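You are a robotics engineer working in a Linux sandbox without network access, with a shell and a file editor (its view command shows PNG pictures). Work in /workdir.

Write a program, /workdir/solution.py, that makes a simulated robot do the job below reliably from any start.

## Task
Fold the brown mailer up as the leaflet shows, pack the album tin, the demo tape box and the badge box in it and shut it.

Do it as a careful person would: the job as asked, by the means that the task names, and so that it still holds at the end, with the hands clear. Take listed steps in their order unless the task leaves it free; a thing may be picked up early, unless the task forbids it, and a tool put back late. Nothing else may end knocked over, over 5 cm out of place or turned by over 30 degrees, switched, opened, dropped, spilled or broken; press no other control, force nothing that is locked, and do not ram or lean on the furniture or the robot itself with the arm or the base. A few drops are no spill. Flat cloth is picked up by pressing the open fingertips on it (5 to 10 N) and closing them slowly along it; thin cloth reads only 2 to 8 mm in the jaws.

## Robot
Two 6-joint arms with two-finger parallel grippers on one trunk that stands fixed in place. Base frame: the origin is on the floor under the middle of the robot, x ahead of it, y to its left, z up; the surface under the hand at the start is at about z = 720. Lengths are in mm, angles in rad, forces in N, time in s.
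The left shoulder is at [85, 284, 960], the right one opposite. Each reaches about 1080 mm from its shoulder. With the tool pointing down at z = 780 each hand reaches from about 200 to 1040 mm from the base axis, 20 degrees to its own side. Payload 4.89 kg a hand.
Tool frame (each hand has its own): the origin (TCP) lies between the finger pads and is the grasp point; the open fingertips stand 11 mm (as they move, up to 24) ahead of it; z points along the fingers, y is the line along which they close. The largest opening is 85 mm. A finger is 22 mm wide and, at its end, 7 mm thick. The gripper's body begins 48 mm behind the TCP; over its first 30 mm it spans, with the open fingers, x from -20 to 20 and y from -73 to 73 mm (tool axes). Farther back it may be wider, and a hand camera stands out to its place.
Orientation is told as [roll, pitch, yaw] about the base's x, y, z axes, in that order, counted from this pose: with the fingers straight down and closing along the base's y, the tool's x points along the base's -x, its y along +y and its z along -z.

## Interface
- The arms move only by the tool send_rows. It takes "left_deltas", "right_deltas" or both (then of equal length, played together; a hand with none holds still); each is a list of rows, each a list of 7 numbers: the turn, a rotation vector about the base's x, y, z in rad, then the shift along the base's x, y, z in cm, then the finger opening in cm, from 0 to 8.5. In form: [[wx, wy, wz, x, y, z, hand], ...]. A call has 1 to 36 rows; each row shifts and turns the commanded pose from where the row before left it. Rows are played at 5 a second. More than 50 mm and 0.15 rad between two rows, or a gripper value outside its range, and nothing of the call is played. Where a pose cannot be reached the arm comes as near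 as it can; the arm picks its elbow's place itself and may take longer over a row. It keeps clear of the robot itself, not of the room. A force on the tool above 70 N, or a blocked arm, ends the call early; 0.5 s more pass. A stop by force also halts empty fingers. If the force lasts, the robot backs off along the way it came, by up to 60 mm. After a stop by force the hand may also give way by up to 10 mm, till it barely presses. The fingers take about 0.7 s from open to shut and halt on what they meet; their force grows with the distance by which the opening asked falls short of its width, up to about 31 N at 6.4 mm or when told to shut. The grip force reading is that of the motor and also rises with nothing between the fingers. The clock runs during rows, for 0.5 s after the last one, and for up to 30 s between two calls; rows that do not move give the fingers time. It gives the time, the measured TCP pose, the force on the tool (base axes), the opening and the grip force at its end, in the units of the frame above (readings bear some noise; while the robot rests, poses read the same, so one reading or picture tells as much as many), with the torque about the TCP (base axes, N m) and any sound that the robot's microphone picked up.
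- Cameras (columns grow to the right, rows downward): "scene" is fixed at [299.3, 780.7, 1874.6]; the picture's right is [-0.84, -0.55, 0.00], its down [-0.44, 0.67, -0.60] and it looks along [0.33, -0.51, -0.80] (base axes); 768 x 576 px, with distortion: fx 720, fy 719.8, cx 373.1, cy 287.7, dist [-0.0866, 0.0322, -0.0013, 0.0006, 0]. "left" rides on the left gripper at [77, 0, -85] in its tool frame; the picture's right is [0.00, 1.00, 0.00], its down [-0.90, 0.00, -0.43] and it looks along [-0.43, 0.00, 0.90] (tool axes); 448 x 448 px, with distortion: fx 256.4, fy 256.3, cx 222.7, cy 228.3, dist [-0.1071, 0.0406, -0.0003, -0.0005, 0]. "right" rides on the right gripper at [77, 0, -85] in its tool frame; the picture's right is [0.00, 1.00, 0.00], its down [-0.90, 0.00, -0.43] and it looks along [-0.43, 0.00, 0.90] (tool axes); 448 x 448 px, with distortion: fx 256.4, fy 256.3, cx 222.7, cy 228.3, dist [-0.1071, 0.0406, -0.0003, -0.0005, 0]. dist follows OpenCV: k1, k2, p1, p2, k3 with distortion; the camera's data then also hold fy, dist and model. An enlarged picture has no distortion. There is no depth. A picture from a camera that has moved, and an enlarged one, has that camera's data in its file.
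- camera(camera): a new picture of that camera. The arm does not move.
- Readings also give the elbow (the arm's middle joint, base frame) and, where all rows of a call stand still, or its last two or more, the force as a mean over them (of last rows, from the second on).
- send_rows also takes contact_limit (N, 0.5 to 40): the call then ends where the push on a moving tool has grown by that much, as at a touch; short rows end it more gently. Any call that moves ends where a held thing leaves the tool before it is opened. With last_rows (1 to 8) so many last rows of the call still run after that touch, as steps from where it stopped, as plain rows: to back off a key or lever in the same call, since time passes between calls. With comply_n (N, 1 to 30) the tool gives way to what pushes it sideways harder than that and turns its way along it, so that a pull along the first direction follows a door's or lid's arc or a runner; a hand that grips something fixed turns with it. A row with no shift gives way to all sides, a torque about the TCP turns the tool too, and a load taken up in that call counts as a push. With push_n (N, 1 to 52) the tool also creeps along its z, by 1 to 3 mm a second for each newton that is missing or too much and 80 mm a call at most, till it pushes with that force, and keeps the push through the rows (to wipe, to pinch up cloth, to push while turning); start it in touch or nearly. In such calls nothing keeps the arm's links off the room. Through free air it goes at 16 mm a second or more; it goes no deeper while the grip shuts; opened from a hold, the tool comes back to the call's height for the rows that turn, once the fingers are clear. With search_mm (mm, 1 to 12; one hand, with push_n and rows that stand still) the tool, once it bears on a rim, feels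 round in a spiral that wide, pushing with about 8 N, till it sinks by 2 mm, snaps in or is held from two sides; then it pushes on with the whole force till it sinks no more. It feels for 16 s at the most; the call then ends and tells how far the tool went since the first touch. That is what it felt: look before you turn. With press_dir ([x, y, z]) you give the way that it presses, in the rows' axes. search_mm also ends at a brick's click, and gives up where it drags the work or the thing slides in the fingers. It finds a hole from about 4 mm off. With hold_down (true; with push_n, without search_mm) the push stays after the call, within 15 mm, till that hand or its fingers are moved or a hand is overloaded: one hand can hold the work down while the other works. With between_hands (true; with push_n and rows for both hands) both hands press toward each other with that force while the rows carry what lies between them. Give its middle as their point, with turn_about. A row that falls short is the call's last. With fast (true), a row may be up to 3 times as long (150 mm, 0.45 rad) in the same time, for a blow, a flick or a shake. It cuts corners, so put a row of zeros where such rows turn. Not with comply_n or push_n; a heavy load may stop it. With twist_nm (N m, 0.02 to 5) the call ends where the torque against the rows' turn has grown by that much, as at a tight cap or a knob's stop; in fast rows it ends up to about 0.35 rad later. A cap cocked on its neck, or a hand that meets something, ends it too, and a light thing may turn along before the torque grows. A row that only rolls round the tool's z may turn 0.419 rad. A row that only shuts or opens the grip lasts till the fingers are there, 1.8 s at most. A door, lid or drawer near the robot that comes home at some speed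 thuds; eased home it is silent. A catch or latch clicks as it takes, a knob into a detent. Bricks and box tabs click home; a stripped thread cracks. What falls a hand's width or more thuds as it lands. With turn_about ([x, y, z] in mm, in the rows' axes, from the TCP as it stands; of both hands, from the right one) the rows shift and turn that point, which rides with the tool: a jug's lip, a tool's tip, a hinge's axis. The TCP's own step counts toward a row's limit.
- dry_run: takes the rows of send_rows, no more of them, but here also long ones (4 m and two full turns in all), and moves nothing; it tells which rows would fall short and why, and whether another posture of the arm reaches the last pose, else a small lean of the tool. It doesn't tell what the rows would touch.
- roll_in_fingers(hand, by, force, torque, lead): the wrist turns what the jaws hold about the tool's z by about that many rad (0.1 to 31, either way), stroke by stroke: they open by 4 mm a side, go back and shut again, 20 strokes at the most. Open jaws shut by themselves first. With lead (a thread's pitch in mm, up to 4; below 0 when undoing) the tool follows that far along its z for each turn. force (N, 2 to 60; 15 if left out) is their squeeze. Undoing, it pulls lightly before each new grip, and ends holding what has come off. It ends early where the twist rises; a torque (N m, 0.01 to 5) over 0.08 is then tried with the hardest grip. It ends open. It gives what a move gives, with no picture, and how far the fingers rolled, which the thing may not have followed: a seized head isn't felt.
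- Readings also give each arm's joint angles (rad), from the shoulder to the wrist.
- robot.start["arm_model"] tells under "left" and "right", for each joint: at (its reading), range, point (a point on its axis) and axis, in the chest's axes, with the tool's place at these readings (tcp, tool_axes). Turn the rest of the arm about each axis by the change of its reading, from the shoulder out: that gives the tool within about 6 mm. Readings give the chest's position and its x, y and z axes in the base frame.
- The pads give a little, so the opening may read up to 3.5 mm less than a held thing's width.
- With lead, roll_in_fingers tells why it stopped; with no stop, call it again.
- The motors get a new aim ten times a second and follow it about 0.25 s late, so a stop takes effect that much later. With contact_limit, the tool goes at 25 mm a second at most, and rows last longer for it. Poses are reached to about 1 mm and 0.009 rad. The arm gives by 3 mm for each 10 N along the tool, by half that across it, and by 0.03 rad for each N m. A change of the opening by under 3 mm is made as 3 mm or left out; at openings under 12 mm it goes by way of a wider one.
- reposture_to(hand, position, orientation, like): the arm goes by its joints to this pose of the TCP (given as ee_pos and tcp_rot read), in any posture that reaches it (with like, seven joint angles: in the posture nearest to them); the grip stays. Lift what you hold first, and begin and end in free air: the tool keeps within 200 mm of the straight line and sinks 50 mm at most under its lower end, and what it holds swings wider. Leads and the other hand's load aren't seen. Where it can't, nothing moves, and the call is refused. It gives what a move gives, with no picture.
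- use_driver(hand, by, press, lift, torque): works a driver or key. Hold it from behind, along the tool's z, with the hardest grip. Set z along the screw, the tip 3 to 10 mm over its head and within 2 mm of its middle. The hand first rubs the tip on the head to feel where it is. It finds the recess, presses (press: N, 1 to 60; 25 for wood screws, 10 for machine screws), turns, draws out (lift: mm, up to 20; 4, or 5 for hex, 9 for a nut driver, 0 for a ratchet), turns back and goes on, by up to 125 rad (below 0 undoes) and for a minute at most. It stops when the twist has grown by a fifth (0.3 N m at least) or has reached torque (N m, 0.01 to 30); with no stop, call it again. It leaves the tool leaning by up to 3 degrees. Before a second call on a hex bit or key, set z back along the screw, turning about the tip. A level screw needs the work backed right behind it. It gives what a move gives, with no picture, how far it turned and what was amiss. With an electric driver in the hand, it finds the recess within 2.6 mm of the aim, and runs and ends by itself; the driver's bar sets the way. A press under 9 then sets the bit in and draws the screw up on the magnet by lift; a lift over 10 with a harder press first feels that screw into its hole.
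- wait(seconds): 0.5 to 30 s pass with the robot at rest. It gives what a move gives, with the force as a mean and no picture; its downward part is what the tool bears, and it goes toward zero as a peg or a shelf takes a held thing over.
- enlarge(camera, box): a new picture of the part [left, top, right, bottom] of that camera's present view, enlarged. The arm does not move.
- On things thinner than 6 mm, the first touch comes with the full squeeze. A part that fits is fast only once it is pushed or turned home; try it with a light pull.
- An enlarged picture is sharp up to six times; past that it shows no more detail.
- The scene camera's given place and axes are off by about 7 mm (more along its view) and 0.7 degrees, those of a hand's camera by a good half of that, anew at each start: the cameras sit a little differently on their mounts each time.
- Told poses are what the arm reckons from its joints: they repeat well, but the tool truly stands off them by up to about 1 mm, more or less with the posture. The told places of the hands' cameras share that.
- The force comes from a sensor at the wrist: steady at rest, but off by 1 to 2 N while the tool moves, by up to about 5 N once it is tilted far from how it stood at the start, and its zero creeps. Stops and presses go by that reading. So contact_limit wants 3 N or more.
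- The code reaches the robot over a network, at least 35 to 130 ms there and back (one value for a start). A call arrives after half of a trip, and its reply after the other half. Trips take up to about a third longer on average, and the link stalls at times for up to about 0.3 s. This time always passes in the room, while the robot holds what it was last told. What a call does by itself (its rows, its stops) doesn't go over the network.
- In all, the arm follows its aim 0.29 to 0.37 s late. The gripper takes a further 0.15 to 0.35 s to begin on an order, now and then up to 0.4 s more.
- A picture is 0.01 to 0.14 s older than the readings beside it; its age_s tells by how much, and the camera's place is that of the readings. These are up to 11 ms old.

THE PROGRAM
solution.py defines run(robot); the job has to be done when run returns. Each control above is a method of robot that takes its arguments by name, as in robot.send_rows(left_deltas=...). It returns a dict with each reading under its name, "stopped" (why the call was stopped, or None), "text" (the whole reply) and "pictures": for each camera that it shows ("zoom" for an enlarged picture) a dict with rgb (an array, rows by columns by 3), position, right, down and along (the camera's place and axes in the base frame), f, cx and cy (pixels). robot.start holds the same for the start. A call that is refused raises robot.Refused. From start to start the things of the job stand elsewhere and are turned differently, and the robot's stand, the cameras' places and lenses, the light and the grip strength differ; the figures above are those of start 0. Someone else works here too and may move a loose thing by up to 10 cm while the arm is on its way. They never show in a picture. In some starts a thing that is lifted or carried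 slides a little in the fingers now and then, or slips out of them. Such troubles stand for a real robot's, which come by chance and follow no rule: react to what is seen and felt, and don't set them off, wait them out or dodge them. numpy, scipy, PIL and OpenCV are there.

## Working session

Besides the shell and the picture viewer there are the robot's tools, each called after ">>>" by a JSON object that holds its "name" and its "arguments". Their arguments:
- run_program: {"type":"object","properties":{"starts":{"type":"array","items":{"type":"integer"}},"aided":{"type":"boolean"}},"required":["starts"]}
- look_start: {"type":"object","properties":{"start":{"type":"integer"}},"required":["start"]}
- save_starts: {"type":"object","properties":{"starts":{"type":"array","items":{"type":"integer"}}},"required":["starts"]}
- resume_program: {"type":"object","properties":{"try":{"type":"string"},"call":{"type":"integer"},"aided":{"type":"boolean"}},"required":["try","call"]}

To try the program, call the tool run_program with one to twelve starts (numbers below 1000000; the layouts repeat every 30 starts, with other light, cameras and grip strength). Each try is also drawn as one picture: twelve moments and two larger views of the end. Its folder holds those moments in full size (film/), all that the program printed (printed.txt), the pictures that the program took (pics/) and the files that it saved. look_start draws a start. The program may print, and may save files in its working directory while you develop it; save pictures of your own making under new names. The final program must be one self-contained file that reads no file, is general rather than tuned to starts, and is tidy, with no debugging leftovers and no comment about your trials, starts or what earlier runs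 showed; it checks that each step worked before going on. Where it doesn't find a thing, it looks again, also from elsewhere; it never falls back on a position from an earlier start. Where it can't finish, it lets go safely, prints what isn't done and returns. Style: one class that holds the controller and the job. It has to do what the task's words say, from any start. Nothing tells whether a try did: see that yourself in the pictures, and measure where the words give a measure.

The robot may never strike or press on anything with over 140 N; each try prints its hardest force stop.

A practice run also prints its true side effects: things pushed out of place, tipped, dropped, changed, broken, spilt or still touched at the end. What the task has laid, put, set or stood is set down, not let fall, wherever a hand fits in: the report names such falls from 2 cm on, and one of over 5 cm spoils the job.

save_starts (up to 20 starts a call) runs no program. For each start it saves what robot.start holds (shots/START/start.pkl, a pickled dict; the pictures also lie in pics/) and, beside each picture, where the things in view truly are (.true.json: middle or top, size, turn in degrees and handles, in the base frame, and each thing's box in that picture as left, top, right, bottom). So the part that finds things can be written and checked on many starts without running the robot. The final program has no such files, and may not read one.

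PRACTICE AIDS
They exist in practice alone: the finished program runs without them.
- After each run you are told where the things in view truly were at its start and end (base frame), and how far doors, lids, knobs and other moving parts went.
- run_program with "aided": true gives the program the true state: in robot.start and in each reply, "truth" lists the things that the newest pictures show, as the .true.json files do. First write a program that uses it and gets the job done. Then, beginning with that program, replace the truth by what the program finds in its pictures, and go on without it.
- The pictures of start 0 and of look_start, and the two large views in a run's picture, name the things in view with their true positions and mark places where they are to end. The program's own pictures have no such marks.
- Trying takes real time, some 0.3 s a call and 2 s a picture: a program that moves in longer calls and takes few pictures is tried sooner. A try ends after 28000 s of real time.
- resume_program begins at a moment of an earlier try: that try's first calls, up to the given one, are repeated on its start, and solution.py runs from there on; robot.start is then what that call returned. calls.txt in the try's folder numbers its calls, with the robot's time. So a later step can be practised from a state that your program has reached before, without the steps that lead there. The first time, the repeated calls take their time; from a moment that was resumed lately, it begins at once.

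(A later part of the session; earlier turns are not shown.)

```bash
cd /workdir && sed -n 1,420p job.py
```

```text
"""Folds the brown mailer, packs the three things in it and shuts it.

Poses are 4 x 4 matrices, lengths are in mm and angles in degrees. The mailer's frame has its origin on the table under
the middle of the base, X toward the right side wall and Y toward the lid.
"""
import re
from itertools import product

import cv2
import numpy as np
from scipy.optimize import least_squares
from scipy.spatial.transform import Rotation

HANDS = ("left", "right")
SIDE = {"left": -1, "right": 1}
OTHER = {"left": "right", "right": "left"}
ARM_FOOT = {"left": np.array([60, 420, 960]), "right": np.array([60, -420, 960])}
CAMERA = (77, 0, -85)
FINGERS = np.array([(0, 330), (70, 325), (95, 275), (125, 262), (145, 275), (140, 340), (125, 392), (323, 392),
                    (308, 340), (303, 275), (323, 262), (353, 275), (378, 325), (448, 330), (448, 448), (0, 448)])
EX, EY, EZ = np.eye(3)
DOWN = np.diag([-1.0, 1.0, -1.0])
TABLE = 720.0
ITEMS = {"album tin": (89, 53), "demo tape box": (75, 56), "badge box": (66, 46)}
ITEM_HEIGHT = 16
CARD, DOUBLE_WALL = 3, 10
# Colours, lit and shaded, as log(red / green) and log(green / blue). The last one does not occur in the box.
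TINTS = (("album tin", -0.3, -0.35), ("demo tape box", -0.05, 1.0), ("demo tape box", 0.35, 1.35), ("badge box", 1.0, 0.25),
         ("ball", -0.6, 0.5), ("card", 0.12, 0.45), ("card", 0.5, 0.6), ("table", 0.42, 0.35), ("white", 0, 0))
HALF_BLANK = [(10, -132.7), (90, -132.7), (122, -127.8), (147, -114.3), (147, -62), (166.4, -62), (172.7, -58), (245, -55.5),
              (245, 55.5), (172.7, 58), (166.4, 62), (147, 62), (147, 114.3), (122, 127.8), (90, 130.3), (92, 136.6),
              (103, 140.1), (113, 146.6), (123, 155.6), (135, 168.6), (145.8, 185.6), (145.8, 223.6), (82.2, 247.6),
              (77, 254), (77, 300), (71, 315), (56, 321), (0, 321)]


# Geometry

def sin(deg):
    return np.sin(np.radians(deg))


def cos(deg):
    return np.cos(np.radians(deg))


def unit(v):
    v = np.asarray(v, float)
    return v / np.linalg.norm(v)


def rigid(R=np.eye(3), p=(0, 0, 0)):
    T = np.eye(4)
    T[:3, :3], T[:3, 3] = R, p
    return T


def shift(x=0.0, y=0.0, z=0.0):
    return rigid(p=(x, y, z))


def turn(axis, deg, about=(0, 0, 0)):
    R = Rotation.from_rotvec(unit(axis) * np.radians(deg)).as_matrix()
    return rigid(R, np.asarray(about, float) - R @ about)


def on_table(x, y, yaw):
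    return shift(x, y, TABLE) @ turn(EZ, yaw)


def apply(T, points):
    return np.asarray(points, float) @ T[:3, :3].T + T[:3, 3]


def within(T, points):
    """The points in the frame T."""
    return apply(np.linalg.inv(T), points)


def delta(A, B):
    """Rotation vector (rad) and shift that take pose A to pose B."""
    return np.r_[Rotation.from_matrix(B[:3, :3] @ A[:3, :3].T).as_rotvec(), B[:3, 3] - A[:3, 3]]


def between(A, B, part):
    d = delta(A, B) * part
    return rigid(Rotation.from_rotvec(d[:3]).as_matrix() @ A[:3, :3], A[:3, 3] + d[3:])


def near(A, B, distance, angle):
    d = delta(A, B)
    return np.linalg.norm(d[3:]) < distance and np.degrees(np.linalg.norm(d[:3])) < angle


def box_gap(points, middle, half):
    """Distance of each point from an upright box."""
    return np.linalg.norm(np.maximum(np.abs(points - np.asarray(middle)) - half, 0), axis=-1)


# The hands

def tool(point, z, x, at=(0, 0, 0)):
    """Tool pose with its z and (roughly) its x as given and its own point `at` on `point`."""
    z = unit(z)
    y = unit(np.cross(z, x))
    R = np.c_[np.cross(y, z), y, z]
    return rigid(R, np.asarray(point, float) - R @ at)


def reach(opening):
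    """How far the fingertips stand ahead of the TCP."""
    return np.sqrt(57 ** 2 - (opening / 2 - 5.5) ** 2) - 32.8


def poke(point, normal, z, x):
    """Pose of the shut fingertips, lying against a plane at `point` from the side of its `normal`."""
    T = tool(point, z, x, (0, 0, reach(0)))
    n = T[:3, :3].T @ normal
    return shift(*(np.asarray(normal) * (11 * abs(n[0]) + 7 * abs(n[1])))) @ T


def posture(hand, T):
    """How far the arm is stretched (817 is straight) and how far the wrist is rolled at this pose."""
    wrist = T[:3, 3] - 242 * T[:3, 2] - ARM_FOOT[hand]
    heading = np.arctan2(wrist[1], wrist[0]) - SIDE[hand] * np.arcsin(min(1, 134 / np.hypot(*wrist[:2])))
    out = np.array([np.cos(heading), np.sin(heading), 0])
    link = unit(np.cross(T[:3, 2], np.cross(EZ, out)))
    wrist -= 100 * link
    return np.hypot(wrist @ out, wrist[2]), np.degrees(np.arctan2(link @ T[:3, 1], -link @ T[:3, 0]))


def viewpoint(hand, target, heading, height):
    """An upright pose within reach from which the hand's camera looks along `heading` at `target`."""
    ahead = np.array([cos(heading), sin(heading), 0])
    T = tool(np.array([*target[:2], TABLE + height]) - 0.3 * height * ahead, -EZ, -ahead, CAMERA)
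    while posture(hand, T)[0] > 790:
        T = shift(*(10 * unit(ARM_FOOT[hand] - T[:3, 3]))) @ T
    return T


# The mailer's panels, each as the turn from where it lies in the flat blank

def front(angle):
    return turn(-EX, angle, (0, -61.3, 1.5))


def back(angle):
    return turn(EX, angle, (0, 61.3, 1.5))


def ear(wall, side, angle):
    return wall @ turn((0, -side, 0), angle, (90 * side, 0, 1.5))


def lid(wall, lean):
    return back(wall) @ turn(EX, lean - wall, (0, 133.6, 1.5))


def flap(lean, angle):
    return lid(89, lean) @ turn(EX, angle, (0, 254, 1.5))


def lid_grip(wall, lean, at=(-124, 208), skew=0):
    """The left hand's pinch on the lid's wing, or at another place of its left edge."""
    return lid(wall, lean) @ tool((*at, 1.5), (cos(skew), -sin(skew), 0), EY)


# Pictures

def edges(line, height, spacing=4):
    """Points with the directions toward the card, along a line that has the card on its left and its mirror image."""
    found = []
    for a, b in zip(line, line[1:]):
        a, b = np.array([*a, height]), np.array([*b, height])
        count = int(np.linalg.norm(b - a) / spacing)
        found += [(a + (b - a) * (k + 0.5) / count, np.cross(EZ, unit(b - a))) for k in range(count)]
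    return np.vstack([found, np.array(found) * (-1, 1, 1)])


BLANK = edges(HALF_BLANK, 3)
FLAT_BEHIND_FRONT = edges(HALF_BLANK[4:], 3)
FLAT_SIDES = edges(HALF_BLANK[4:12], 3, 2)
RIM = np.vstack([edges([(14, -62.3), (84, -62.3)], 73, 2), edges([(87, -58.3), (93, -58.3)], 76, 0.4),
                 edges([(94.3, -56), (94.3, 56)], 76, 2), edges([(85.2, 56), (85.2, -56)], 76, 2)])
FLAT_WINGS = edges(HALF_BLANK[15:20], 3, 2)
SHUT_LID = edges([(82.3, -55), (82.3, 20)], 76, 2)


def mounted(view, error):
    """The view corrected for its camera's mount: three turns and three shifts in the camera's own axes."""
    axes = Rotation.from_rotvec(np.radians(error[:3])).as_matrix() @ view["told axes"]
    return dict(view, axes=axes, place=view["position"] + error[3:] @ view["told axes"])


def sample(view, points):
    """The picture's lightness at a grid of points, NaN where they do not show."""
    q = (points - view["place"]) @ view["axes"].T
    xy = q[..., :2] / np.maximum(q[..., 2:], 1)
    r2 = np.minimum((xy ** 2).sum(-1, keepdims=True), 2)
    pixels = xy * (1 + view["dist"][0] * r2 + view["dist"][1] * r2 ** 2) * view["f"] + (view["cx"], view["cy"])
    return cv2.remap(view["rgb"][..., 1], np.float32(pixels), None, cv2.INTER_LINEAR, borderValue=np.nan)


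def land(view, rays, height):
    """Where rays, given in the camera's axes, come down to that height over the table."""
    rays = rays @ view["axes"]
    return view["place"] + rays * ((TABLE + height - view["place"][2]) / rays[:, 2])[:, None]


def search(view, model, guess, spread, turns, step):
    """The pose within `spread` and `turns` of the guess at which most of the model lies on edges in the picture."""
    size, span = int(np.linalg.norm(model[:, 0, :2], axis=1).max() / step) + 2, int(spread / step)
    x, y = np.meshgrid(*[np.arange(-size - span, size + span + 1) * step] * 2)
    top = np.log(sample(view, apply(guess, np.dstack([x, y, np.full(x.shape, model[:, 0, 2].mean())]))))
    slope = np.nan_to_num(np.dstack(np.gradient(top)[::-1]))
    slope = cv2.GaussianBlur(slope / (np.linalg.norm(slope, axis=2, keepdims=True) + 0.15), None, 1.0)
    best = (-np.inf,)
    for angle in range(-turns, turns + 1, 3):
        turned = apply(turn(EZ, angle), model)[..., :2]
        pattern = np.zeros((2 * size + 1, 2 * size + 1, 2), np.float32)
        column, row = np.round(turned[:, 0] / step + size).astype(int).T
        np.add.at(pattern, (row, column), turned[:, 1])
        _, score, _, at = cv2.minMaxLoc(cv2.matchTemplate(slope, pattern, cv2.TM_CCORR))
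        if score > best[0]:
            best = (score, guess @ shift(*((np.array(at) - span) * step)) @ turn(EZ, angle))
    return best[1]


def trace(view, model, pose, width):
    """The model's points whose edge shows within `width`, the rays to those edges, and how many points are in view."""
    offsets = np.arange(-width - 2, width + 2.1, 0.25)
    points = apply(pose, model[:, :1] + offsets[:, None] * model[:, 1:])
    profile = sample(view, points)
    seen = np.isfinite(profile).all(1)
    profile = np.nan_to_num(profile)
    rise = cv2.GaussianBlur(profile[:, 8:] - profile[:, :-8], (9, 1), 0)
    rows, peak = np.arange(len(model)), rise.argmax(1)
    good = seen & (peak > 3) & (peak < rise.shape[1] - 4) & (rise[rows, peak] > 0.1 * profile[rows, peak])
    return model[good], (points[rows, peak + 4][good] - view["place"]) @ view["axes"].T, int(seen.sum())


def shows(view, model, pose):
    """Whether most of the model's edges show at that pose."""
    return len(trace(view, model, pose, 2.5)[0]) > 0.65 * len(model)


def patches(view, name, height, tints=TINTS):
    """The rectangles around the patches of that colour, taken to lie at `height`: their poses and sides."""
    tint = np.nan_to_num(-np.diff(np.log(cv2.GaussianBlur(view["rgb"], (3, 3), 0))), nan=0.4)
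    nearest = np.linalg.norm(tint[:, :, None] - [t[1:] for t in tints], axis=3).argmin(2)
    patch = cv2.morphologyEx(np.uint8([t[0] == name for t in tints])[nearest], cv2.MORPH_CLOSE, np.ones((3, 3)))
    lens = np.array([[view["f"], 0, view["cx"]], [0, view["f"], view["cy"]], [0, 0, 1]])
    for contour in cv2.findContours(patch, cv2.RETR_EXTERNAL, cv2.CHAIN_APPROX_NONE)[0]:
        if cv2.contourArea(contour) > 60:
            rays = cv2.undistortPoints(np.float64(contour), lens, np.array(view["dist"]))[:, 0]
            points = land(view, np.c_[rays, np.ones(len(rays))], height)
            middle, sides, angle = cv2.minAreaRect(np.float32(points[:, :2]))
            yield on_table(*middle, angle + 90 * (sides[0] < sides[1])), np.sort(sides)[::-1]


def spot(view, name, height=ITEM_HEIGHT / 2):
    """The pose of that item, with its middle at that height, if the picture shows all of it."""
    best = (14, None)
    for pose, sides in patches(view, name, height):
        eye = within(pose, view["place"]) - height * EZ
        error = np.abs(sides - ITEMS[name] - ITEM_HEIGHT * np.abs(eye[:2]) / eye[2]).max()
        if error < best[0]:
            best = (error, pose)
    return best[1]


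def inside(view, name, box, level):
    """Whether the picture shows that item in the box, on top of `level` others."""
    return any(np.all(np.abs(within(box, pose[:3, 3])[:2]) < (70, 45)) and np.prod(sides) > 0.4 * np.prod(ITEMS[name])
               for pose, sides in patches(view, name, (level + 1) * ITEM_HEIGHT, TINTS[:-1]))


class Job:
    def __init__(self, robot):
        self.robot = robot
        self.last = robot.start
        self.pose = {h: self.measured(h) for h in HANDS}
        self.grip = {h: min(85.0, self.last[h + "_width"]) for h in HANDS}
        self.mount = {h: np.zeros(6) for h in HANDS}
        self.box = on_table(720, 200, -90)  # the mailer; until it is seen, only where the search begins
        self.hold = None  # the holding hand in the mailer's frame
        self.edge = None  # x of the table's front edge
        self.items = {}
        self.ball = None
        self.clicks = 0

    def run(self):
        steps = (("laying the blank ready", self.lay_out), ("the front and back walls", self.fold_walls),
                 ("the side walls", self.fold_sides), ("packing", self.pack_all),
                 ("the lid's flap and wings", self.fold_lid), ("shutting the lid", self.shut))
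        for k, (_, step) in enumerate(steps):
            try:
                step()
            except Exception as trouble:
                print(f"Stopped: {trouble}. Not done: {', '.join(name for name, _ in steps[k:])}.")
                return self.withdraw()
        print("The mailer is folded, packed and shut.")

    # Moving

    def note(self, reply):
        self.last = reply
        self.clicks += str(reply.get("heard")).count("click")
        return reply

    def measured(self, hand):
        R = Rotation.from_euler("xyz", self.last[hand + "_tcp_rot"]).as_matrix()
        return rigid(R @ DOWN, self.last[hand + "_ee_pos"])

    def move(self, paths, step=45.0, spin=0.14, resumes=6, **options):
        """Plays {hand: [(pose, opening), ...]}, None for what stays. Tells whether a touch ended it.

        It goes on where the card has only left the fingertips or a way point lies out of reach.
        """
        track = {h: [(self.pose[h], self.grip[h])] for h in paths}
        for k in range(max(len(path) for path in paths.values())):
            legs = {}
            for h, path in paths.items():
                (A, g0), (B, g1) = track[h][-1], path[k] if k < len(path) else (None, None)
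                legs[h] = (A, A if B is None else B, g0, g0 if g1 is None else g1)
            lengths = [np.linalg.norm(delta(A, B).reshape(2, 3), axis=1) / (spin, step) for A, B, _, _ in legs.values()]
            n = max(1, int(np.ceil(np.max(lengths) - 1e-6)))
            for h, (A, B, g0, g1) in legs.items():
                track[h] += [(between(A, B, i / n), g0 + (g1 - g0) * i / n) for i in range(1, n + 1)]
        count = len(next(iter(track.values())))
        for first in range(1, count, 36):
            rows = {h + "_deltas": [] for h in paths}
            for h in paths:
                for T, opening in track[h][first:first + 36]:
                    row = delta(self.pose[h], T)
                    rows[h + "_deltas"].append([float(v) for v in (*row[:3], *(row[3:] / 10), opening / 10)])
                    self.pose[h], self.grip[h] = T, opening
            stopped = self.note(self.robot.send_rows(**rows, **options))["stopped"]
            cut = re.search(r"row (\d+).*left the tool" if stopped else r"out of reach.*?rows? (\d+)", stopped or self.last["text"])
            if stopped or cut:
                self.pose.update({h: self.measured(h) for h in paths})
            if cut:
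                rest = first + int(cut.group(1)) - bool(stopped)
                if rest < count and resumes:
                    return self.move({h: track[h][rest:] for h in paths}, step, spin, resumes - 1, **options)
                break
            if stopped:
                self.need("contact_limit" in options, stopped)
                return True
        for h in paths:
            self.need(near(self.measured(h), track[h][-1][0], 35, 20), f"the {h} arm does not get where it should")
        return False

    def go(self, hand, *path, **options):
        return self.move({hand: list(path)}, **options)

    def fly(self, hand, *path):
        """A move that ends in free air, where the reading tells the commanded pose again, which every touch upsets."""
        self.go(hand, *path, (None, None), (None, None))
        self.pose[hand] = self.measured(hand)

    def lift(self, hand, height):
        self.fly(hand, (shift(z=height) @ self.pose[hand], None))

    def travel(self, hand, goal, opening=None, height=0):
        """Moves over to `goal`, no lower than `height` on the way, rolling the wrist the way that its range allows."""
        ends = [shift(z=max(0, TABLE + height - T[2, 3])) @ T for T in (self.pose[hand], goal)]
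        rolls = [posture(hand, T)[1] for T in ends]
        plain = [T @ turn(EZ, -roll) for T, roll in zip(ends, rolls)]
        way = [between(*plain, k) @ turn(EZ, np.interp(k, (0, 1), rolls)) for k in (0.25, 0.5, 0.75)]
        self.fly(hand, *[(T, opening) for T in (ends[0], *way, ends[1], goal)])

    def rest(self, hand, opening=None, height=0):
        """Takes the hand to its waiting place beside the mailer."""
        self.travel(hand, self.box @ tool((SIDE[hand] * 235, -50, 170), -EZ, -EY), opening, height)

    def pinch(self, hand, thickness):
        """Shuts the fingers and tells whether they hold something that thick."""
        self.go(hand, (None, 0))
        self.log(f"pinch {hand} {self.last[hand + '_width']} {self.last[hand + '_finger_force']}")
        return self.holds(hand, thickness)

    def holds(self, hand, thickness):
        return max(1.0, thickness - 4) < self.last[hand + "_width"] < thickness + 4

    def let_go(self, hand, opening=30, away=60):
        self.go(hand, (None, opening))
        self.fly(hand, (self.pose[hand] @ shift(z=-away), None))

    def carry(self, box):
        """The holding hand's waypoint that puts the mailer at `box`."""
        return box @ self.hold, None

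    def withdraw(self):
        """Puts down what an upright hand carries, opens both hands and takes them clear."""
        for hand in HANDS:
            try:
                self.pose[hand] = self.measured(hand)
                if self.grip[hand] == 0 and self.last[hand + "_width"] > 30:
                    self.go(hand, (shift(z=TABLE - self.pose[hand][2, 3]) @ self.pose[hand], None), contact_limit=4)
                self.let_go(hand, min(85, self.last[hand + "_width"] + 50), 90)
            except (RuntimeError, self.robot.Refused) as trouble:
                print(f"The {hand} hand may not be clear: {trouble}.")

    @staticmethod
    def need(worked, complaint):
        if not worked:
            raise RuntimeError(complaint)

    def insist(self, complaint, step, *arguments):
        """Repeats a step till it tells that it has worked."""
        self.need(any(step(*arguments) for _ in range(3)), complaint)

    # Looking

    def look(self, hand):
        """A picture from the hand's camera, with the open fingers blanked out."""
        view = dict(self.robot.camera(camera=hand)["pictures"][hand], hand=hand)
        view["rgb"] = cv2.fillPoly(np.float32(view["rgb"]) + 8, [FINGERS], (np.nan,) * 3)
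        view["told axes"] = np.array([view["right"], view["down"], view["along"]])
        return mounted(view, self.mount[hand])
```

```bash
cd /workdir && sed -n 420,780p job.py
```

```text
        return mounted(view, self.mount[hand])

    def look_from(self, hand, pose, height=0):
        self.travel(hand, pose, 85, height)
        return self.look(hand)

    def match(self, views, model, pose, calibrate=False, share=0.45):
        """Fits the model's edges to the pictures, if asked with the cameras' mounts. None where they do not agree."""
        mount = np.r_[self.mount["left"], self.mount["right"]]
        doubt = np.tile(np.repeat((0.3, 2.5), 3), 2)

        def corrected(view, mounts):
            return mounted(view, mounts.reshape(2, 6)[HANDS.index(view["hand"])])

        def gaps(x):
            T = pose @ shift(*x[:2]) @ turn(EZ, x[2])
            return [((within(T, land(corrected(view, x[3:] if calibrate else mount), rays, points[:, 0, 2])) - points[:, 0])
                     * points[:, 1]).sum(1) for view, (points, rays, _) in zip(views, traces)]

        for width in (14, 8, 4, 3) if calibrate else (6, 4, 3) if mount.any() else (14, 8):
            traces = [trace(corrected(view, mount), model, pose, width) for view in views]
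            x = least_squares(lambda x: np.r_[np.concatenate(gaps(x)), x[:3] / 50, x[3:] / doubt[:len(x) - 3]],
                              np.r_[0, 0, 0, mount][:15 if calibrate else 3], loss="soft_l1", f_scale=width / 6).x
            agreeing = [int(np.sum(np.abs(gap) < width / 2)) for gap in gaps(x)]
            pose = pose @ shift(*x[:2]) @ turn(EZ, x[2])
            mount = x[3:] if calibrate else mount
        self.seen_pose(pose, f"{agreeing}/{[t[2] for t in traces]}" + (f" {mount.round(1)}" if calibrate else ""))
        if sum(agreeing) < 50 or any(count < share * seen for count, (_, _, seen) in zip(agreeing, traces)):
            return None
        self.mount = dict(zip(HANDS, mount.reshape(2, 6)))
        return pose

    def locate(self, view, model, spread=130, turns=45, step=2, share=0.45):
        """Takes the mailer's pose from the picture and tells whether it shows there."""
        pose = self.match([view], model, search(view, model, self.box, spread, turns, step), share=share)
        if pose is not None:
            self.box = pose
        return pose is not None

    def note_things(self, view):
        for name in ITEMS:
            pose = spot(view, name)
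            if pose is not None:
                self.items[name] = pose
        for pose, sides in patches(view, "ball", 35):
            if 25 < sides[0] < 75:
                self.ball = pose[:3, 3]

    def find_blank(self, model=BLANK, turns=180, share=0.45):
        for target in (apply(self.box, (0, 60, 0)), (700, 50), (700, 350), (750, -150)):
            if self.locate(self.look_from("left", viewpoint("left", target, 0, 400), 290), model, 220, turns, 4, share):
                return
        raise RuntimeError("the mailer is not to be seen")

    def calibrate(self):
        """Looks at the flat blank from several sides, which tells its pose and how the cameras sit on the hands."""
        for _ in range(3):
            middle = apply(self.box, (0, 50, 0))
            views = [self.look_from("left", viewpoint("left", middle, *way), 200) for way in ((-100, 300), (0, 400), (90, 330))]
            self.travel("left", tool((560, 480, TABLE + 250), -EZ, -EX))
            views += [self.look_from("right", viewpoint("right", middle, *way), 180) for way in ((10, 270), (105, 330))]
            self.travel("right", viewpoint("right", (760, -120), 0, 400))
            pose = self.match(views, BLANK, self.box, calibrate=True)
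            if pose is not None:
                self.box = pose
                return
            self.find_blank()
        raise RuntimeError("the pictures of the blank do not agree")

    def survey(self, names):
        """Looks over the right part of the table till these items have been seen."""
        targets = [self.items.pop(name)[:3, 3] for name in names if name in self.items]
        for target, heading in product((*targets, (760, -120), (930, -50), (720, -300), (800, 100)), (0, 50)):
            self.note_things(self.look_from("right", viewpoint("right", target, heading, 400), 290))
            if all(name in self.items for name in names):
                return True
        return False

    def find_box(self):
        """Finds the folded box by its rim, from above with the left hand. Gives the picture."""
        for x, y, height in ((0, 45, 290), (0, 30, 340), (-70, 45, 340), (70, 45, 340)):
            view = self.look_from("left", self.box @ tool((x, y, height), -EZ, -EY), 290)
            if self.locate(view, RIM):
                return view
        raise RuntimeError("the box is not to be seen")

    # Laying the blank at the table's edge

    def lay_out(self):
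        self.travel("right", viewpoint("right", (700, -250), 0, 400), 85, 250)
        self.find_blank()
        self.calibrate()
        self.survey(ITEMS)
        self.feel_edge()
        stumbles = 0
        for _ in range(12):
            self.find_blank()
            plan = self.plan_slide()
            if not self.arrived(plan):
                stumbles += self.slide_blank(plan, 1.2 - min(stumbles, 2))
            elif self.hold_base():
                return
            self.travel("right", viewpoint("right", (700, -150), 0, 300), 85, 120)
        raise RuntimeError("the blank does not come to the table's edge")

    def feel_edge(self):
        def tip(x, height):
            return tool((x, -200, TABLE + height), -EZ, -EX, (11, 0, reach(0))), 0

        self.travel("right", *tip(385, 80))
        self.go("right", tip(385, -10))
        self.need(self.go("right", tip(680, -10), step=20, contact_limit=5), "the table's edge is not to be felt")
        self.edge = self.pose["right"][0, 3] + 11
        self.log(f"edge {self.edge:.0f}")
        self.go("right", tip(self.edge - 45, -10), tip(self.edge - 45, 150))

    def item_gap(self, points):
        """How near the points come to any item that lies on the table."""
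        return min([box_gap(within(pose, points), (0, 0, 0), (*np.divide(ITEMS[name], 2), ITEM_HEIGHT)).min()
                    for name, pose in self.items.items()], default=100)

    def plan_slide(self):
        """The blank's way, clear of the items, to a place where its front wall hangs over the table's edge."""
        x = np.clip(665, self.edge + 64, self.edge + 88)
        plans = []
        for y, swerve in product(range(235, 326, 10), (0, 25, 50)):
            way = self.slide_path(on_table(x, y, -90), swerve)
            crowding = sum(max(0, 10 - self.item_gap(apply(T, BLANK[::3, 0]))) for T in way[1:])
            plans.append((abs(y - 255) + swerve / 2 + 8 * crowding - 30 * self.arrived(way), way))
        return min(plans, key=lambda plan: plan[0])[1]

    def arrived(self, way):
        return near(self.box, way[-1], 13, 3.5)

    def slide_path(self, goal, swerve=0):
        """A way to `goal` that may swerve to the left. A long turn is made farther in, where both arms reach it well."""
        angle = np.degrees(abs(delta(self.box, goal)[2]))
        start, end, inner = self.box[:3, 3], goal[:3, 3], goal[:3, 3] + (690 - goal[0, 3], -40, 0)
        knots, places = ((0, 20 / angle, 1 - 35 / angle, 1), (start, inner, inner, end)) if angle > 56 else ((0, 1), (start, end))
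        return [shift(y=swerve * sin(180 * part))
                @ rigid(between(self.box, goal, part)[:3, :3], [np.interp(part, knots, axis) for axis in np.transpose(places)])
                for part in np.linspace(0, 1, int(10 + angle / 8))]

    def choose_cage(self, plan):
        """Two opposite inner corners of the blank and as much of its way as the arms reach, else a way to a nearer place."""
        ways = ((plan, 0), (self.slide_path(rigid(self.box[:3, :3], (680, 200, TABLE))), 50))
        best = (-np.inf,)
        for x, y, (stretch, strain), (way, detour) in product((-154, 154), (73, -73), ((890, 0), (913, 15)), ways):
            spots = {h: -SIDE[h] * np.array([x, y, 0]) for h in HANDS}
            count = 0
            for T in way:
                at = {h: apply(T, spots[h]) for h in HANDS}
                if at["left"][1] < at["right"][1] - 70 or any(np.hypot(*(at[h] - ARM_FOOT[h])[:2]) > stretch for h in HANDS):
                    break
                count += 1
            cramped = self.item_gap(apply(self.box, [spot + 12 * np.sign(spot) for spot in spots.values()])) < 16
            score = count - strain - detour - 30 * cramped
            if count > 1 and score > best[0]:
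                best = (score, spots, way[:count])
        self.need(len(best) > 1, "the blank lies out of reach")
        return best[1:]

    def slide_blank(self, plan, depth):
        """Cages the flat blank between the fingertips and slides it along the plan. Tells whether they stumbled."""
        spots, way = self.choose_cage(plan)
        halfway = way[len(way) // 2]
        facing = {h: min(-EY, EY, key=lambda x: abs(posture(h, halfway @ tool(spots[h], -EZ, x))[1])) for h in HANDS}

        def floor(hand):
            """The fingertips graze the table, unless they have to come back on to it over its edge."""
            x = np.array([apply(T, spots[hand])[0] for T in way]) - self.edge
            return 1.5 if np.any((x[:-1] < -4) & (x[1:] > np.maximum(x[:-1], -20))) else -depth

        def tip(hand, T, gap, height=0):
            point = spots[hand] + np.sign(spots[hand]) * gap + (floor(hand) + height) * EZ
            return T @ tool(point, -EZ, facing[hand], (0, 0, reach(0))), 0

        if not self.stays([self.look_from(h, tip(h, way[0], 9, 90)[0], 120) for h in HANDS]):
            return False
        self.move({h: [tip(h, way[0], 9, 90)] * 3 + [tip(h, way[0], 9, 9)] for h in HANDS})
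        self.move({h: [tip(h, way[0], 9)] * 2 for h in HANDS}, step=5)
        self.log("caged")
        stumbled = self.move({h: [*[tip(h, T, 3) for T in way], tip(h, way[-1], 7)] for h in HANDS}, 8, 0.05, contact_limit=20)
        self.log("slid")
        self.move({h: [(shift(z=90) @ self.pose[h], 0)] for h in HANDS})
        self.box = self.box if stumbled else way[-1]
        return stumbled

    def stays(self, views):
        """Whether the flat blank still lies as it was seen."""
        pose = self.match(views, BLANK, self.box, share=0.3)
        return pose is not None and near(self.box, pose, 6, 2.5)

    def hold_base(self):
        """Presses the base down with the left hand and tells whether the blank has stayed in its place."""
        self.rest("right", 85, 120)
        self.press_base()
        if self.stays([self.look("right")]):
            return True
        self.lift("left", 130)
        return False

    def press_base(self):
        hold = self.box @ poke((20, 30, 3), EZ, (0, -sin(28), -cos(28)), -EY)
        self.travel("left", shift(z=60) @ hold, 0)
        self.go("left", (shift(z=3) @ hold, 0))
        self.go("left", *[(None, None)] * 5, push_n=20, press_dir=[0, 0, -1], hold_down=True)
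        self.pose["left"] = self.measured("left")
        self.log("pressed")

    # The walls

    def fold_walls(self):
        self.insist("the front wall does not stand", self.fold_front)
        self.insist("the back wall does not fold", self.fold_back)
        if not self.hold_lid():
            self.regain("left")

    def fold_front(self):
        """Scoops up the overhanging front wall, bends it so far over that it springs back upright, and takes it."""
        def stick(angle, radius=58, off=(0, 0, 0)):
            T = front(angle)
            return self.box @ shift(*off) @ poke(apply(T, (32, -61.3 - radius, 0)), -T[:3, 2], (0, sin(40), -cos(40)), -EY), 0

        self.fly("right", stick(-5, 68, (160, -35, 50)), stick(-5, 68, (100, -35, 0)), stick(-5, 68, (0, -35, 0)))
        self.go("right", stick(-2, 68), step=12)
        self.go("right", *[stick(a, np.interp(a, (0, 70), (68, 57))) for a in range(8, 129, 12)])
        stopped = self.go("right", *[stick(a) for a in (*range(132, 184, 3), 183)], contact_limit=40)
        self.log("front")
        self.go("right", *[stick(a) for a in range(165, 64, -20)], stick(55, 58, (25, 0, 50)))
        self.log("rest")
        if not stopped and self.take_front():
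            self.lift("left", 130)
            return True
        self.lift("left", 60)
        self.press_base()
        return False

    def take_front(self):
        self.hold = front(84) @ tool((50, -116, 1.5), (-sin(25), cos(25), 0), EX)
        self.fly("right", (self.box @ self.hold @ shift(z=-55), 40))
        self.go("right", self.carry(self.box))
        if self.pinch("right", CARD):
            return True
        self.let_go("right")
        return False

    def retake_front(self, flat_part):
        """Finds the mailer again after it has slipped in the fingers and takes it by its front wall."""
        self.rest("right", 85)
        self.find_blank(flat_part, 30, 0.3)
        self.need(self.take_front(), "the front wall is not in the fingers")

    def fold_back(self):
        """The right hand tips the blank, so that the left one can take the lid's wing and bend the back wall far over."""
        def rolled(deg):
            return self.box @ turn(EY, deg, (147, 0, 0))

        wing = rolled(22) @ lid_grip(0, 0)
        ready = wing @ shift(z=-60)
        self.fly("left", (self.box @ tool((-170, 120, 200), (1, 0, -1), (1, 0, 1)), 70), (shift(z=30) @ ready, 70))
        self.go("right", self.carry(rolled(22)), spin=0.08)
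        self.log("rolled")
        self.go("left", (ready, 70), (wing, None))
        if not self.pinch("left", CARD):
            self.let_go("left", 70)
            self.go("right", self.carry(self.box), spin=0.08)
            self.let_go("right")
            self.retake_front(FLAT_BEHIND_FRONT)
            return False
        way = [(rolled(np.interp(a, (10, 80), (22, 0))), lid_grip(a, np.interp(a, (0, 80, 140), (0, 80, 98))))
               for a in range(10, 141, 10)]
        self.move({"left": [(box @ grip, None) for box, grip in way], "right": [self.carry(box) for box, _ in way]})
        self.log("back")
        self.go("left", *[(self.box @ lid_grip(*angles), None) for angles in ((125, 92), (110, 86), (92, 82))])
        self.go("left", (None, 18))
        self.go("left", (self.box @ lid_grip(92, 82, (-112, 240), 8), None))
        return True

    def hold_lid(self):
        """Holds the back wall upright by the lid's corner, which is in the left hand's open jaws, and frees the right hand."""
        self.go("left", (self.box @ lid_grip(92, 82, (-80, 250), 12), None))
        if self.pinch("left", CARD):
            self.go("left", (shift(z=-8) @ self.pose["left"], None), step=2, contact_limit=4)
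        self.hold = np.linalg.inv(self.box) @ self.pose["left"]
        self.let_go("right")
        self.log("level")
        return self.holds("left", CARD)

    def hold_wall(self):
        self.hold = self.astride("right", 45)
        self.need(self.pinch("right", DOUBLE_WALL), "the right wall is not in the fingers")

    def regain(self, holder):
        """Lets the mailer settle after it has slipped in the holder's fingers and takes hold of it anew."""
        if holder == "right":
            self.go("right", (None, 40), *[(None, None)] * 3)
            return self.hold_wall()
        self.rest("right", 85)
        self.let_go("left", 70, 90)
        self.retake_front(FLAT_SIDES)
        corner = self.box @ lid_grip(60, 47, (-80, 250), 12)
        self.travel("left", corner @ shift(z=-90), 85, 290)
        self.go("left", (corner, None), (None, 18))
        self.need(self.hold_lid(), "the lid is not in the fingers")

    def fold_sides(self):
        self.insist("the right ears do not fold", self.fold_ears, "right")
        self.insist("the right wall does not fold", self.fold_side, "right", 147)
        self.hold_wall()
        self.let_go("left")
        self.insist("the left ears do not fold", self.fold_ears, "left")
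        self.insist("the left wall does not fold", self.fold_side, "left", 95)
        self.lift("left", 85)
        self.rest("left", 85)
        x = max(self.box[0, 3], self.edge + 85)
        place = on_table(x, min(self.box[1, 3], ARM_FOOT["right"][1] + np.sqrt(890 ** 2 - (x - ARM_FOOT["right"][0]) ** 2)), -90)
        self.go("right", self.carry(shift(z=1) @ place), self.carry(place), step=10)
        self.box = place
        self.let_go("right", 20, 85)

    def fold_ears(self, hand):
        """Bends both ears of a side far over. The first front ear takes more, as its wall still gives way."""
        s, holder = SIDE[hand], OTHER[hand]

        def stick(angle, off=(0, 0, 0)):
            T = ear(wall, s, angle)
            radius, height = np.interp(angle, (0, 60), (48, 42)), np.interp(angle, (-60, 70), (25, 17))
            skew = np.interp(angle, (-60, 90), (-20, 20))
            z = (-s * cos(40) * cos(skew), row * cos(40) * sin(skew), -sin(40))
            point = apply(T, (s * (90 + radius), row * (61.3 + height), 0))
            return self.box @ shift(*off) @ poke(point, -T[:3, 2], z, -EY), 0

        start = (200, -20, 130) if hand == "right" else (-230, 60, 130)
        self.fly(hand, (self.box @ tool(start, (-s * cos(40), 0, -sin(40)), -EY), 0))
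        for wall, row, least, most in ((back(90), 1, -20, 172), (front(83), -1, -60, 180 + 6 * s)):
            self.go(hand, stick(least, (s * 70, row * 25, 25)), stick(least, (0, row * 12, 0)),
                    *[stick(a) for a in (*range(least + 10, 151, 20), 160, most - 5, most, most)])
            self.log("ear")
            self.go(hand, *[stick(a) for a in (145, 120, 95, 70)], stick(70, (s * 70, 0, 25)))
            self.log("ear rest")
        if hand == "right":
            self.push_front()
        if self.holds(holder, CARD if holder == "left" else DOUBLE_WALL) and self.feel_ears(hand):
            return True
        self.regain(holder)
        return False

    def push_front(self):
        """Sets the front wall upright again, which bending its first ear has pulled out."""
        def stick(angle, off=(0, 0, 0)):
            T = front(angle)
            return self.box @ shift(*off) @ poke(apply(T, (60, -120, 0)), -T[:3, 2], (-0.5, 0.5, -0.7), -EY), 0

        clear = stick(60, (70, 0, 30))
        self.fly("right", clear, *[stick(a) for a in (60, 80, 94, 94, 60)], clear)
        self.log("front rest")

    def feel_ears(self, hand):
        """Whether the jaws find both ears of a side standing where its wall is to come."""
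        self.travel(hand, self.box @ shift(y=-17) @ self.astride(hand, 105), 40, 105)
```

```bash
cd /workdir && sed -n 780,1102p job.py
```

```text
        self.travel(hand, self.box @ shift(y=-17) @ self.astride(hand, 105), 40, 105)
        found = []
        for y in (-17, 12):
            self.go(hand, (self.box @ shift(y=y) @ self.astride(hand, 62), None))
            found.append(self.pinch(hand, CARD))
            self.go(hand, (None, 40), (None, None))
        self.fly(hand, (self.box @ self.astride(hand, 110), None))
        self.log("felt")
        return all(found)

    def fold_side(self, hand, pivot):
        """Lifts the side flap, rolls it over the ears between the two fingertips and seats it."""
        s, holder = SIDE[hand], OTHER[hand]

        def jaws(out, height, slope, opening):
            """The edge of the fingertip that works the inner wall at that place, the tool sloping inward."""
            T = tool((s * out, 0, height), (-s * cos(slope), 0, -sin(slope)), -EY)
            upper = np.sign(T[:3, 1] @ (-s, 0, 1))
            return self.box @ T @ shift(0, -upper * opening / 2, -reach(opening)), opening

        def wedge(bend):
            """One fingertip on the outer wall and one on the inner wall, which is bent over by `bend`."""
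            inner = np.array([93.2, 74.7]) + 6.3 * np.array([-sin(bend / 2), cos(bend / 2)])
            inner += np.interp(bend, (80, 140), (46, 60)) * np.array([-sin(bend), cos(bend)])
            inner += 1.5 * np.array([cos(bend), sin(bend)])
            inner[1] = max(inner[1], np.interp(bend, (156, 180), (19, 22)))
            span = inner - (94.7, np.interp(bend, (0, 80, 140, 160, 180), (43, 27, 15, 16, 21.5)))
            inner[0] -= np.interp(bend, (50, 90), (-1, 1.5))
            return jaws(*inner, max(22, np.degrees(np.arctan2(-span[0], span[1]))), min(85, np.linalg.norm(span)))

        clicks = self.clicks
        self.travel(hand, self.box @ tool((s * 230, 0, 140), -EZ, -EY), 0)
        tipped = self.box @ turn(EY, -s * np.degrees(95 / (250 + pivot)), (-s * pivot, 0, 0))
        self.move({holder: [self.carry(tipped)], hand: [jaws(275, 70, 33, 0)]})
        self.go(hand, jaws(275, 34, 33, 0), jaws(220, 34, 33, 0))
        self.log("under")
        self.move({holder: [self.carry(self.box)], hand: [jaws(205, 55, 33, 0), jaws(175, 90, 26, 0), jaws(145, 116, 22, 0)]}, step=20)
        self.go(hand, *[jaws(145, 116, 22, opening) for opening in (20, 40, 60, 85, 85)])
        self.log("opened")
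        self.go(hand, *[wedge(bend) for bend in range(6, 151, 6)], step=15)
        self.log("bend 150")
        for start in (150, 160, 170):
            self.go(hand, *[wedge(start + more) for more in (2.5, 5, 7.5, 10)])
            self.log(f"bend {start + 10}")
        if not self.squeeze(hand):
            self.let_go(hand, 60, 110)
            self.regain(holder)
            return False
        self.insist(f"the {hand} wall's tabs do not click home", self.seat, hand, clicks)
        return True

    def squeeze(self, hand):
        """Shuts the double wall. Where the tabs stand on the floor, rocking the jaws drags the inner wall up."""
        s, upright = SIDE[hand], self.pose[hand]
        rocked = turn(s * self.box[:3, 1], 7, apply(self.box, (s * 94.7, 0, 21))) @ upright
        for _ in range(5):
            if self.pinch(hand, DOUBLE_WALL) or self.last[hand + "_width"] < DOUBLE_WALL:
                break
            self.go(hand, (rocked, None), (rocked, None), (upright, None), spin=0.05)
        return self.holds(hand, DOUBLE_WALL)

    @staticmethod
    def astride(hand, height):
        return tool((SIDE[hand] * 90.3, 0, height), -EZ, -EY)

    def seat(self, hand, clicks):
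        """Pushes the double wall's tabs home with the palm. Tells whether they have clicked since that count."""
        self.go(hand, (None, 15))
        self.go(hand, (self.box @ self.astride(hand, 33), None))
        self.go(hand, (None, 0))
        self.go(hand, (self.box @ self.astride(hand, 17), None), step=6)
        self.log("palm")
        self.go(hand, (self.box @ self.astride(hand, 33), None), (None, 15))
        self.go(hand, (self.box @ self.astride(hand, 18), None), step=3, contact_limit=16)
        self.log("palm open")
        self.fly(hand, (self.box @ self.astride(hand, 45), 20))
        self.log("seated")
        return self.clicks > clicks

    # Packing

    def pack_all(self):
        """Stacks the items in the box, those first that the right hand can take upright."""
        self.gate()
        order = sorted(ITEMS, key=lambda name: name not in self.items or not self.choose_grasp(name, ())[2])
        for level, name in enumerate(order):
            self.pack(name, level)
            self.log("packed")

    def gate(self, opening=None):
        """The right hand's way point between the items and the box, clear of the lid."""
        self.travel("right", self.box @ tool((235, -20, 130), -EZ, -EY), opening)

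    def pack(self, name, level):
        """Brings an item into the box. One that lies too far for an upright grip is first put down beside the box."""
        for _ in range(6):
            grasp, width, upright = self.pick(name)
            self.gate()
            if not self.holds("right", width):
                continue
            if not upright:
                self.items[name] = rigid(self.items[name][:3, :3], apply(self.box, (200, -10, 0)))
                self.travel("right", shift(z=40) @ self.items[name] @ grasp, None, 90)
                self.set_down(self.items[name] @ grasp, width, 20)
                continue
            self.insist(f"the {name} does not go into the box", self.stow, name, width, level)
            self.gate(85)
            if inside(self.find_box(), name, self.box, level):
                del self.items[name]
                return
        raise RuntimeError(f"the {name} does not get into the box")

    def stow(self, name, width, level):
        """Sets the item down in the box, allowing for how it sits in the fingers. Tells whether the hand is empty then."""
        self.find_box()
        self.rest("left", height=290)
        place = self.box @ tool((0, 4, 6), -EZ, -EY, (0, 0, reach(width)))
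        self.travel("right", shift(z=100) @ place, None, 130)
        pose = spot(self.look("right"), name, 111)
        self.seen_item(name, pose)
        if pose is not None and self.holds("right", width):
            place = place @ shift(x=-within(self.pose["right"], pose[:3, 3])[0])
            self.go("right", (shift(z=100) @ place, None))
        above = 25 + 22 * level
        if self.holds("right", width) and self.go("right", (shift(z=above) @ place, None), step=5, contact_limit=6):
            self.lift("right", 80)
            self.gate()
            return False
        self.set_down(place, width, above)
        return True

    def choose_grasp(self, name, failed):
        """The best pinch for the right hand: its pose in the item's frame, its width and whether it is upright."""
        item, size = self.items[name], ITEMS[name]
        others = {other: pose for other, pose in self.items.items() if other != name}
        body = np.array([(0, -55, -40), (0, 55, -40), (0, -45, -75), (0, 45, -75), CAMERA, (0, 0, -130), (0, 0, -190), (0, 0, -250)])
        girth = np.array([20, 20, 22, 22, 24, 42, 42, 55])
        choices = []
        for quarter, tilt, skew, camera, short in product(range(4), range(0, 51, 10), (0, -12, 12, -22, 22), (-1, 1), (0, 1)):
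            length, width = size[::-1] if quarter % 2 else size
            if width + 0.8 * abs(skew) > 76 or (camera < 0 and tilt > 20) or (not tilt and (skew or short)):
                continue
            tip = (-short * (length / 2 - 16) + 8 * sin(tilt), 0, 3 + 11 * sin(tilt))
            grasp = turn(EZ, 90 * quarter + skew) @ tool(tip, (sin(tilt), 0, -cos(tilt)), camera * EX, (0, 0, reach(width)))
            T = item @ grasp
            stretch, roll = posture("right", T)
            cost = tilt + abs(skew) + 8 * short + (width - size[1]) + abs(roll) / 20
            cost += 20 * max(0, stretch - 804) + 20 * max(0, abs(roll) - 160)
            cost += 25 * sum(abs(T[:3, 1] @ earlier[:3, 1]) > 0.9 for earlier in failed)
            points = np.array([apply(shift(z=z) @ T, body) for z in (0, 50, 100)])
            gap = np.minimum(box_gap(within(self.box, points), (0, 0, 38), (95, 63, 38)),
                             box_gap(within(self.box, points), (0, 85, 165), (146, 25, 95)))
            if self.ball is not None:
                gap = np.minimum(gap, box_gap(points, self.ball, (25, 25, 50)))
            cost += 3 * max(0, 8 - (gap - girth).min())
            fingers = apply(T, [(x, y * (width / 2 + 14), reach(width)) for x in (-11, 11) for y in (-1, 1)])
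            for other, pose in others.items():
                cost += 5 * max(0, 8 - box_gap(within(pose, fingers), (0, 0, 0), (*np.divide(ITEMS[other], 2), 20)).min())
            choices.append((cost, grasp, width, not tilt))
        return min(choices, key=lambda choice: choice[0])[1:]

    def aside(self, T):
        """The pose moved out to the right, till the hand passes the lid."""
        x, y, _ = within(self.box, T[:3, 3])
        return shift(*(self.box[:3, 0] * (max(0, 270 - x) if y > 10 else 0))) @ T

    def pick(self, name):
        """Looks at the item from just over it, grips it and lifts it. Gives what choose_grasp gave."""
        failed = []
        for attempt in range(8):
            if name not in self.items:
                self.need(self.survey([name]), f"the {name} is not to be seen")
                self.gate()
            grasp, width, upright = self.choose_grasp(name, failed)
            over = shift(z=70) @ self.items[name] @ grasp
            self.travel("right", self.aside(over), 85, 130)
            self.fly("right", (over, None))
            pose = spot(self.look("right"), name)
            self.seen_item(name, pose)
            if pose is not None:
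                pose = pose @ turn(EZ, 180 * (pose[:3, 0] @ self.items[name][:3, 0] < 0))
                stayed, self.items[name] = near(pose, self.items[name], 15, 10), pose
                if stayed and self.take(pose @ grasp, width):
                    return grasp, width, upright
                failed = [*failed, pose @ grasp] if stayed else []
            else:
                self.go("right", (self.aside(over), None))
                self.need(self.survey([name]), f"the {name} is not to be seen")
                self.gate()
        raise RuntimeError(f"the {name} cannot be gripped")

    def take(self, grip, width):
        """Comes down on an item, grips and lifts it, and tells whether it is held."""
        opening = 85 if grip[2, 2] > -0.99 else min(85, width + 18)
        self.go("right", (shift(z=50) @ grip, opening), (shift(z=22) @ grip, None))
        if self.go("right", (grip, None), step=5, contact_limit=6) or not self.pinch("right", width):
            self.go("right", (None, opening))
        over = shift(z=100) @ grip
        self.go("right", (over, None), (self.aside(over), None), step=30)
        self.log("lifted")
        return self.grip["right"] == 0 and self.holds("right", width)

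    def set_down(self, pose, width, above):
        """Lowers the item toward `pose`, slowly from `above` it on, and lets it go where it touches."""
        if self.holds("right", width):
            self.go("right", (shift(z=above) @ pose, None))
            self.go("right", (shift(z=-8) @ pose, None), step=4, contact_limit=4)
            self.log("set")
        self.go("right", (None, min(85, width + 14)))
        self.lift("right", 110)

    # The lid

    def fold_lid(self):
        self.insist("the tuck flap cannot be bent", self.bend_flap)
        for hand in ("right", "left"):
            self.insist(f"the {hand} wing does not fold", self.fold_wing, hand)

    def bend_flap(self):
        """The right hand holds the box by its wall while the left one bends the tuck flap over."""
        self.rest("left", height=290)
        hold = self.box @ shift(y=-28) @ self.astride("right", 55)
        self.travel("right", shift(z=60) @ hold, 60)
        bent = not self.go("right", (hold, None), contact_limit=6) and self.pinch("right", DOUBLE_WALL)
        if bent:
            if self.take_flap("left", 78, 6):
                way = ((76, 25), (70, 45), (62, 65), (55, 85), (50, 102), (48, 116), (48, 116), (56, 95), (66, 72), (75, 54))
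                self.go("left", *[(self.flap_grip("left", *angles), None) for angles in way])
                self.log("flap rest")
            bent = self.holds("left", CARD)
            self.let_go("left", 60, 90)
        self.let_go("right", 40, 70)
        self.rest("right", 0)
        self.find_box()
        return bent

    def flap_grip(self, hand, lean, angle):
        s = SIDE[hand]
        return self.box @ flap(lean, angle) @ tool((s * 25, 298, 1.5), (-s * sin(28), -cos(28), 0), s * EX)

    def take_flap(self, hand, lean, angle):
        grip = self.flap_grip(hand, lean, angle)
        self.travel(hand, grip @ shift(z=-75), 75, 200)
        self.go(hand, (grip, None))
        return self.pinch(hand, CARD)

    def fold_wing(self, hand):
        """The other hand holds the lid by its flap while this one bends the wing over."""
        s, holder = SIDE[hand], OTHER[hand]

        def stick(angle, off=(0, 0, 0)):
            T = turn((0, -s, 0), angle, (82.2 * s, 0, 1.5))
            skew = np.interp(angle, (0, 180), (-5, 35))
            z = (-s * cos(28) * cos(skew), -sin(28), -cos(28) * sin(skew))
            return self.box @ lid(89, 75) @ shift(*off) @ poke(apply(T, (s * 126, 189, 0)), -T[:3, 2], z, EZ), 0

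        self.rest("left", 0, 290)
        held = self.take_flap(holder, 75, 54)
        if held:
            self.travel(hand, *stick(-20, (s * 80, 20, 0)), 150)
            self.go(hand, *[stick(a) for a in (*range(-20, 141, 20), 155, 170, 177, 181, 181)])
            self.log("wing")
            self.go(hand, *[stick(a) for a in (160, 135, 110, 80)], stick(80, (s * 80, 20, 0)))
            self.log("wing rest")
            self.rest(hand)
        self.let_go(holder, 60, 90)
        self.rest("right", 0)
        view = self.find_box()
        return held and not shows(view, FLAT_WINGS[s * FLAT_WINGS[:, 0, 0] > 0], self.box @ lid(89, 77))

    def shut(self):
        self.crease_lid()
        self.insist("the lid does not stay shut", self.tuck)

    def crease_lid(self):
        """Bends the lid over with upright fingertips on its fold to the flap, where they do not push the box along."""
        def tip(lean, height=0):
            T = flap(lean, np.interp(lean, (77, 120), (56, 66)))
            fold, edge = apply(T, (0, 254, 1.5)), apply(T, (0, 272, 0))
            y = np.interp(lean, (110, 135), (edge[1] + 11, fold[1] - 4))
            return self.box @ tool((-10, y, max(edge[2], fold[2] + 2) + height), -EZ, -EY, (0, 0, reach(0))), 0

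        self.travel("left", *tip(66, 25), 270)
        self.go("left", *[tip(lean) for lean in (*range(70, 167, 6), *range(158, 125, -8))], tip(126, 50))
        self.log("forward (128,56)")

    def tuck(self):
        """The left hand steers the flap in while the right one backs the box; then the right one shuts the lid."""
        def backstop(*off):
            z = (-cos(42) * cos(24), -cos(42) * sin(24), -sin(42))
            return self.box @ shift(*off) @ poke((25, 64, 35), EY, z, -EY), 0

        def wedge(lean, angle, away=0):
            """One fingertip on the lid and one on the flap."""
            radius = np.interp(lean, (148, 157), (43, 38))
            on_lid, on_flap = apply(flap(lean, 0), (-10, 254 - radius, 0)), apply(flap(lean, angle), (-10, 254 + radius, 0))
            opening = np.linalg.norm(on_lid - on_flap)
            T = tool((on_lid + on_flap) / 2, np.cross(on_lid - on_flap, EX), -EX, (0, 0, reach(opening) + away))
            return self.box @ T, opening

        def stick(lean, down=0):
            T = lid(90, lean)
            return self.box @ shift(z=-down) @ poke(apply(T, (52, 228, 0)), -T[:3, 2], (-0.55, 0, -0.85), -EY), 0

        self.go("right", backstop(60, 25, 70), backstop(10, 15, 15), backstop())
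        self.travel("left", *wedge(128, 56, 45))
        self.go("left", wedge(130, 58))
        self.go("left", *[wedge(*angles) for angles in ((134, 72), (138, 86), (140, 100), (141, 114), (141, 114))], step=8, spin=0.07)
        self.log("bent (141,114)")
        self.go("left", *[wedge(*angles) for angles in ((147, 114), (152, 112), (157, 108))], step=8, spin=0.07)
        self.log("bent (157,108)")
        self.go("right", backstop(10, 15, 15), backstop(50, 20, 110), stick(145), stick(153), stick(159))
        self.let_go("left", self.grip["left"] + 10, 70)
        self.log("left")
        self.go("right", *[stick(lean) for lean in range(162, 178, 3)])
        self.log("lowered")
        self.go("right", stick(180, 3), step=2, contact_limit=15)
        self.log(f"pressed {self.last['right_ee_pos']}")
        self.lift("right", 90)
        self.rest("right")
        view = self.look_from("left", self.box @ tool((0, 45, 290), -EZ, -EY), 250)
        self.log("shut")
        return self.locate(view, RIM) and shows(view, SHUT_LID, self.box)
```

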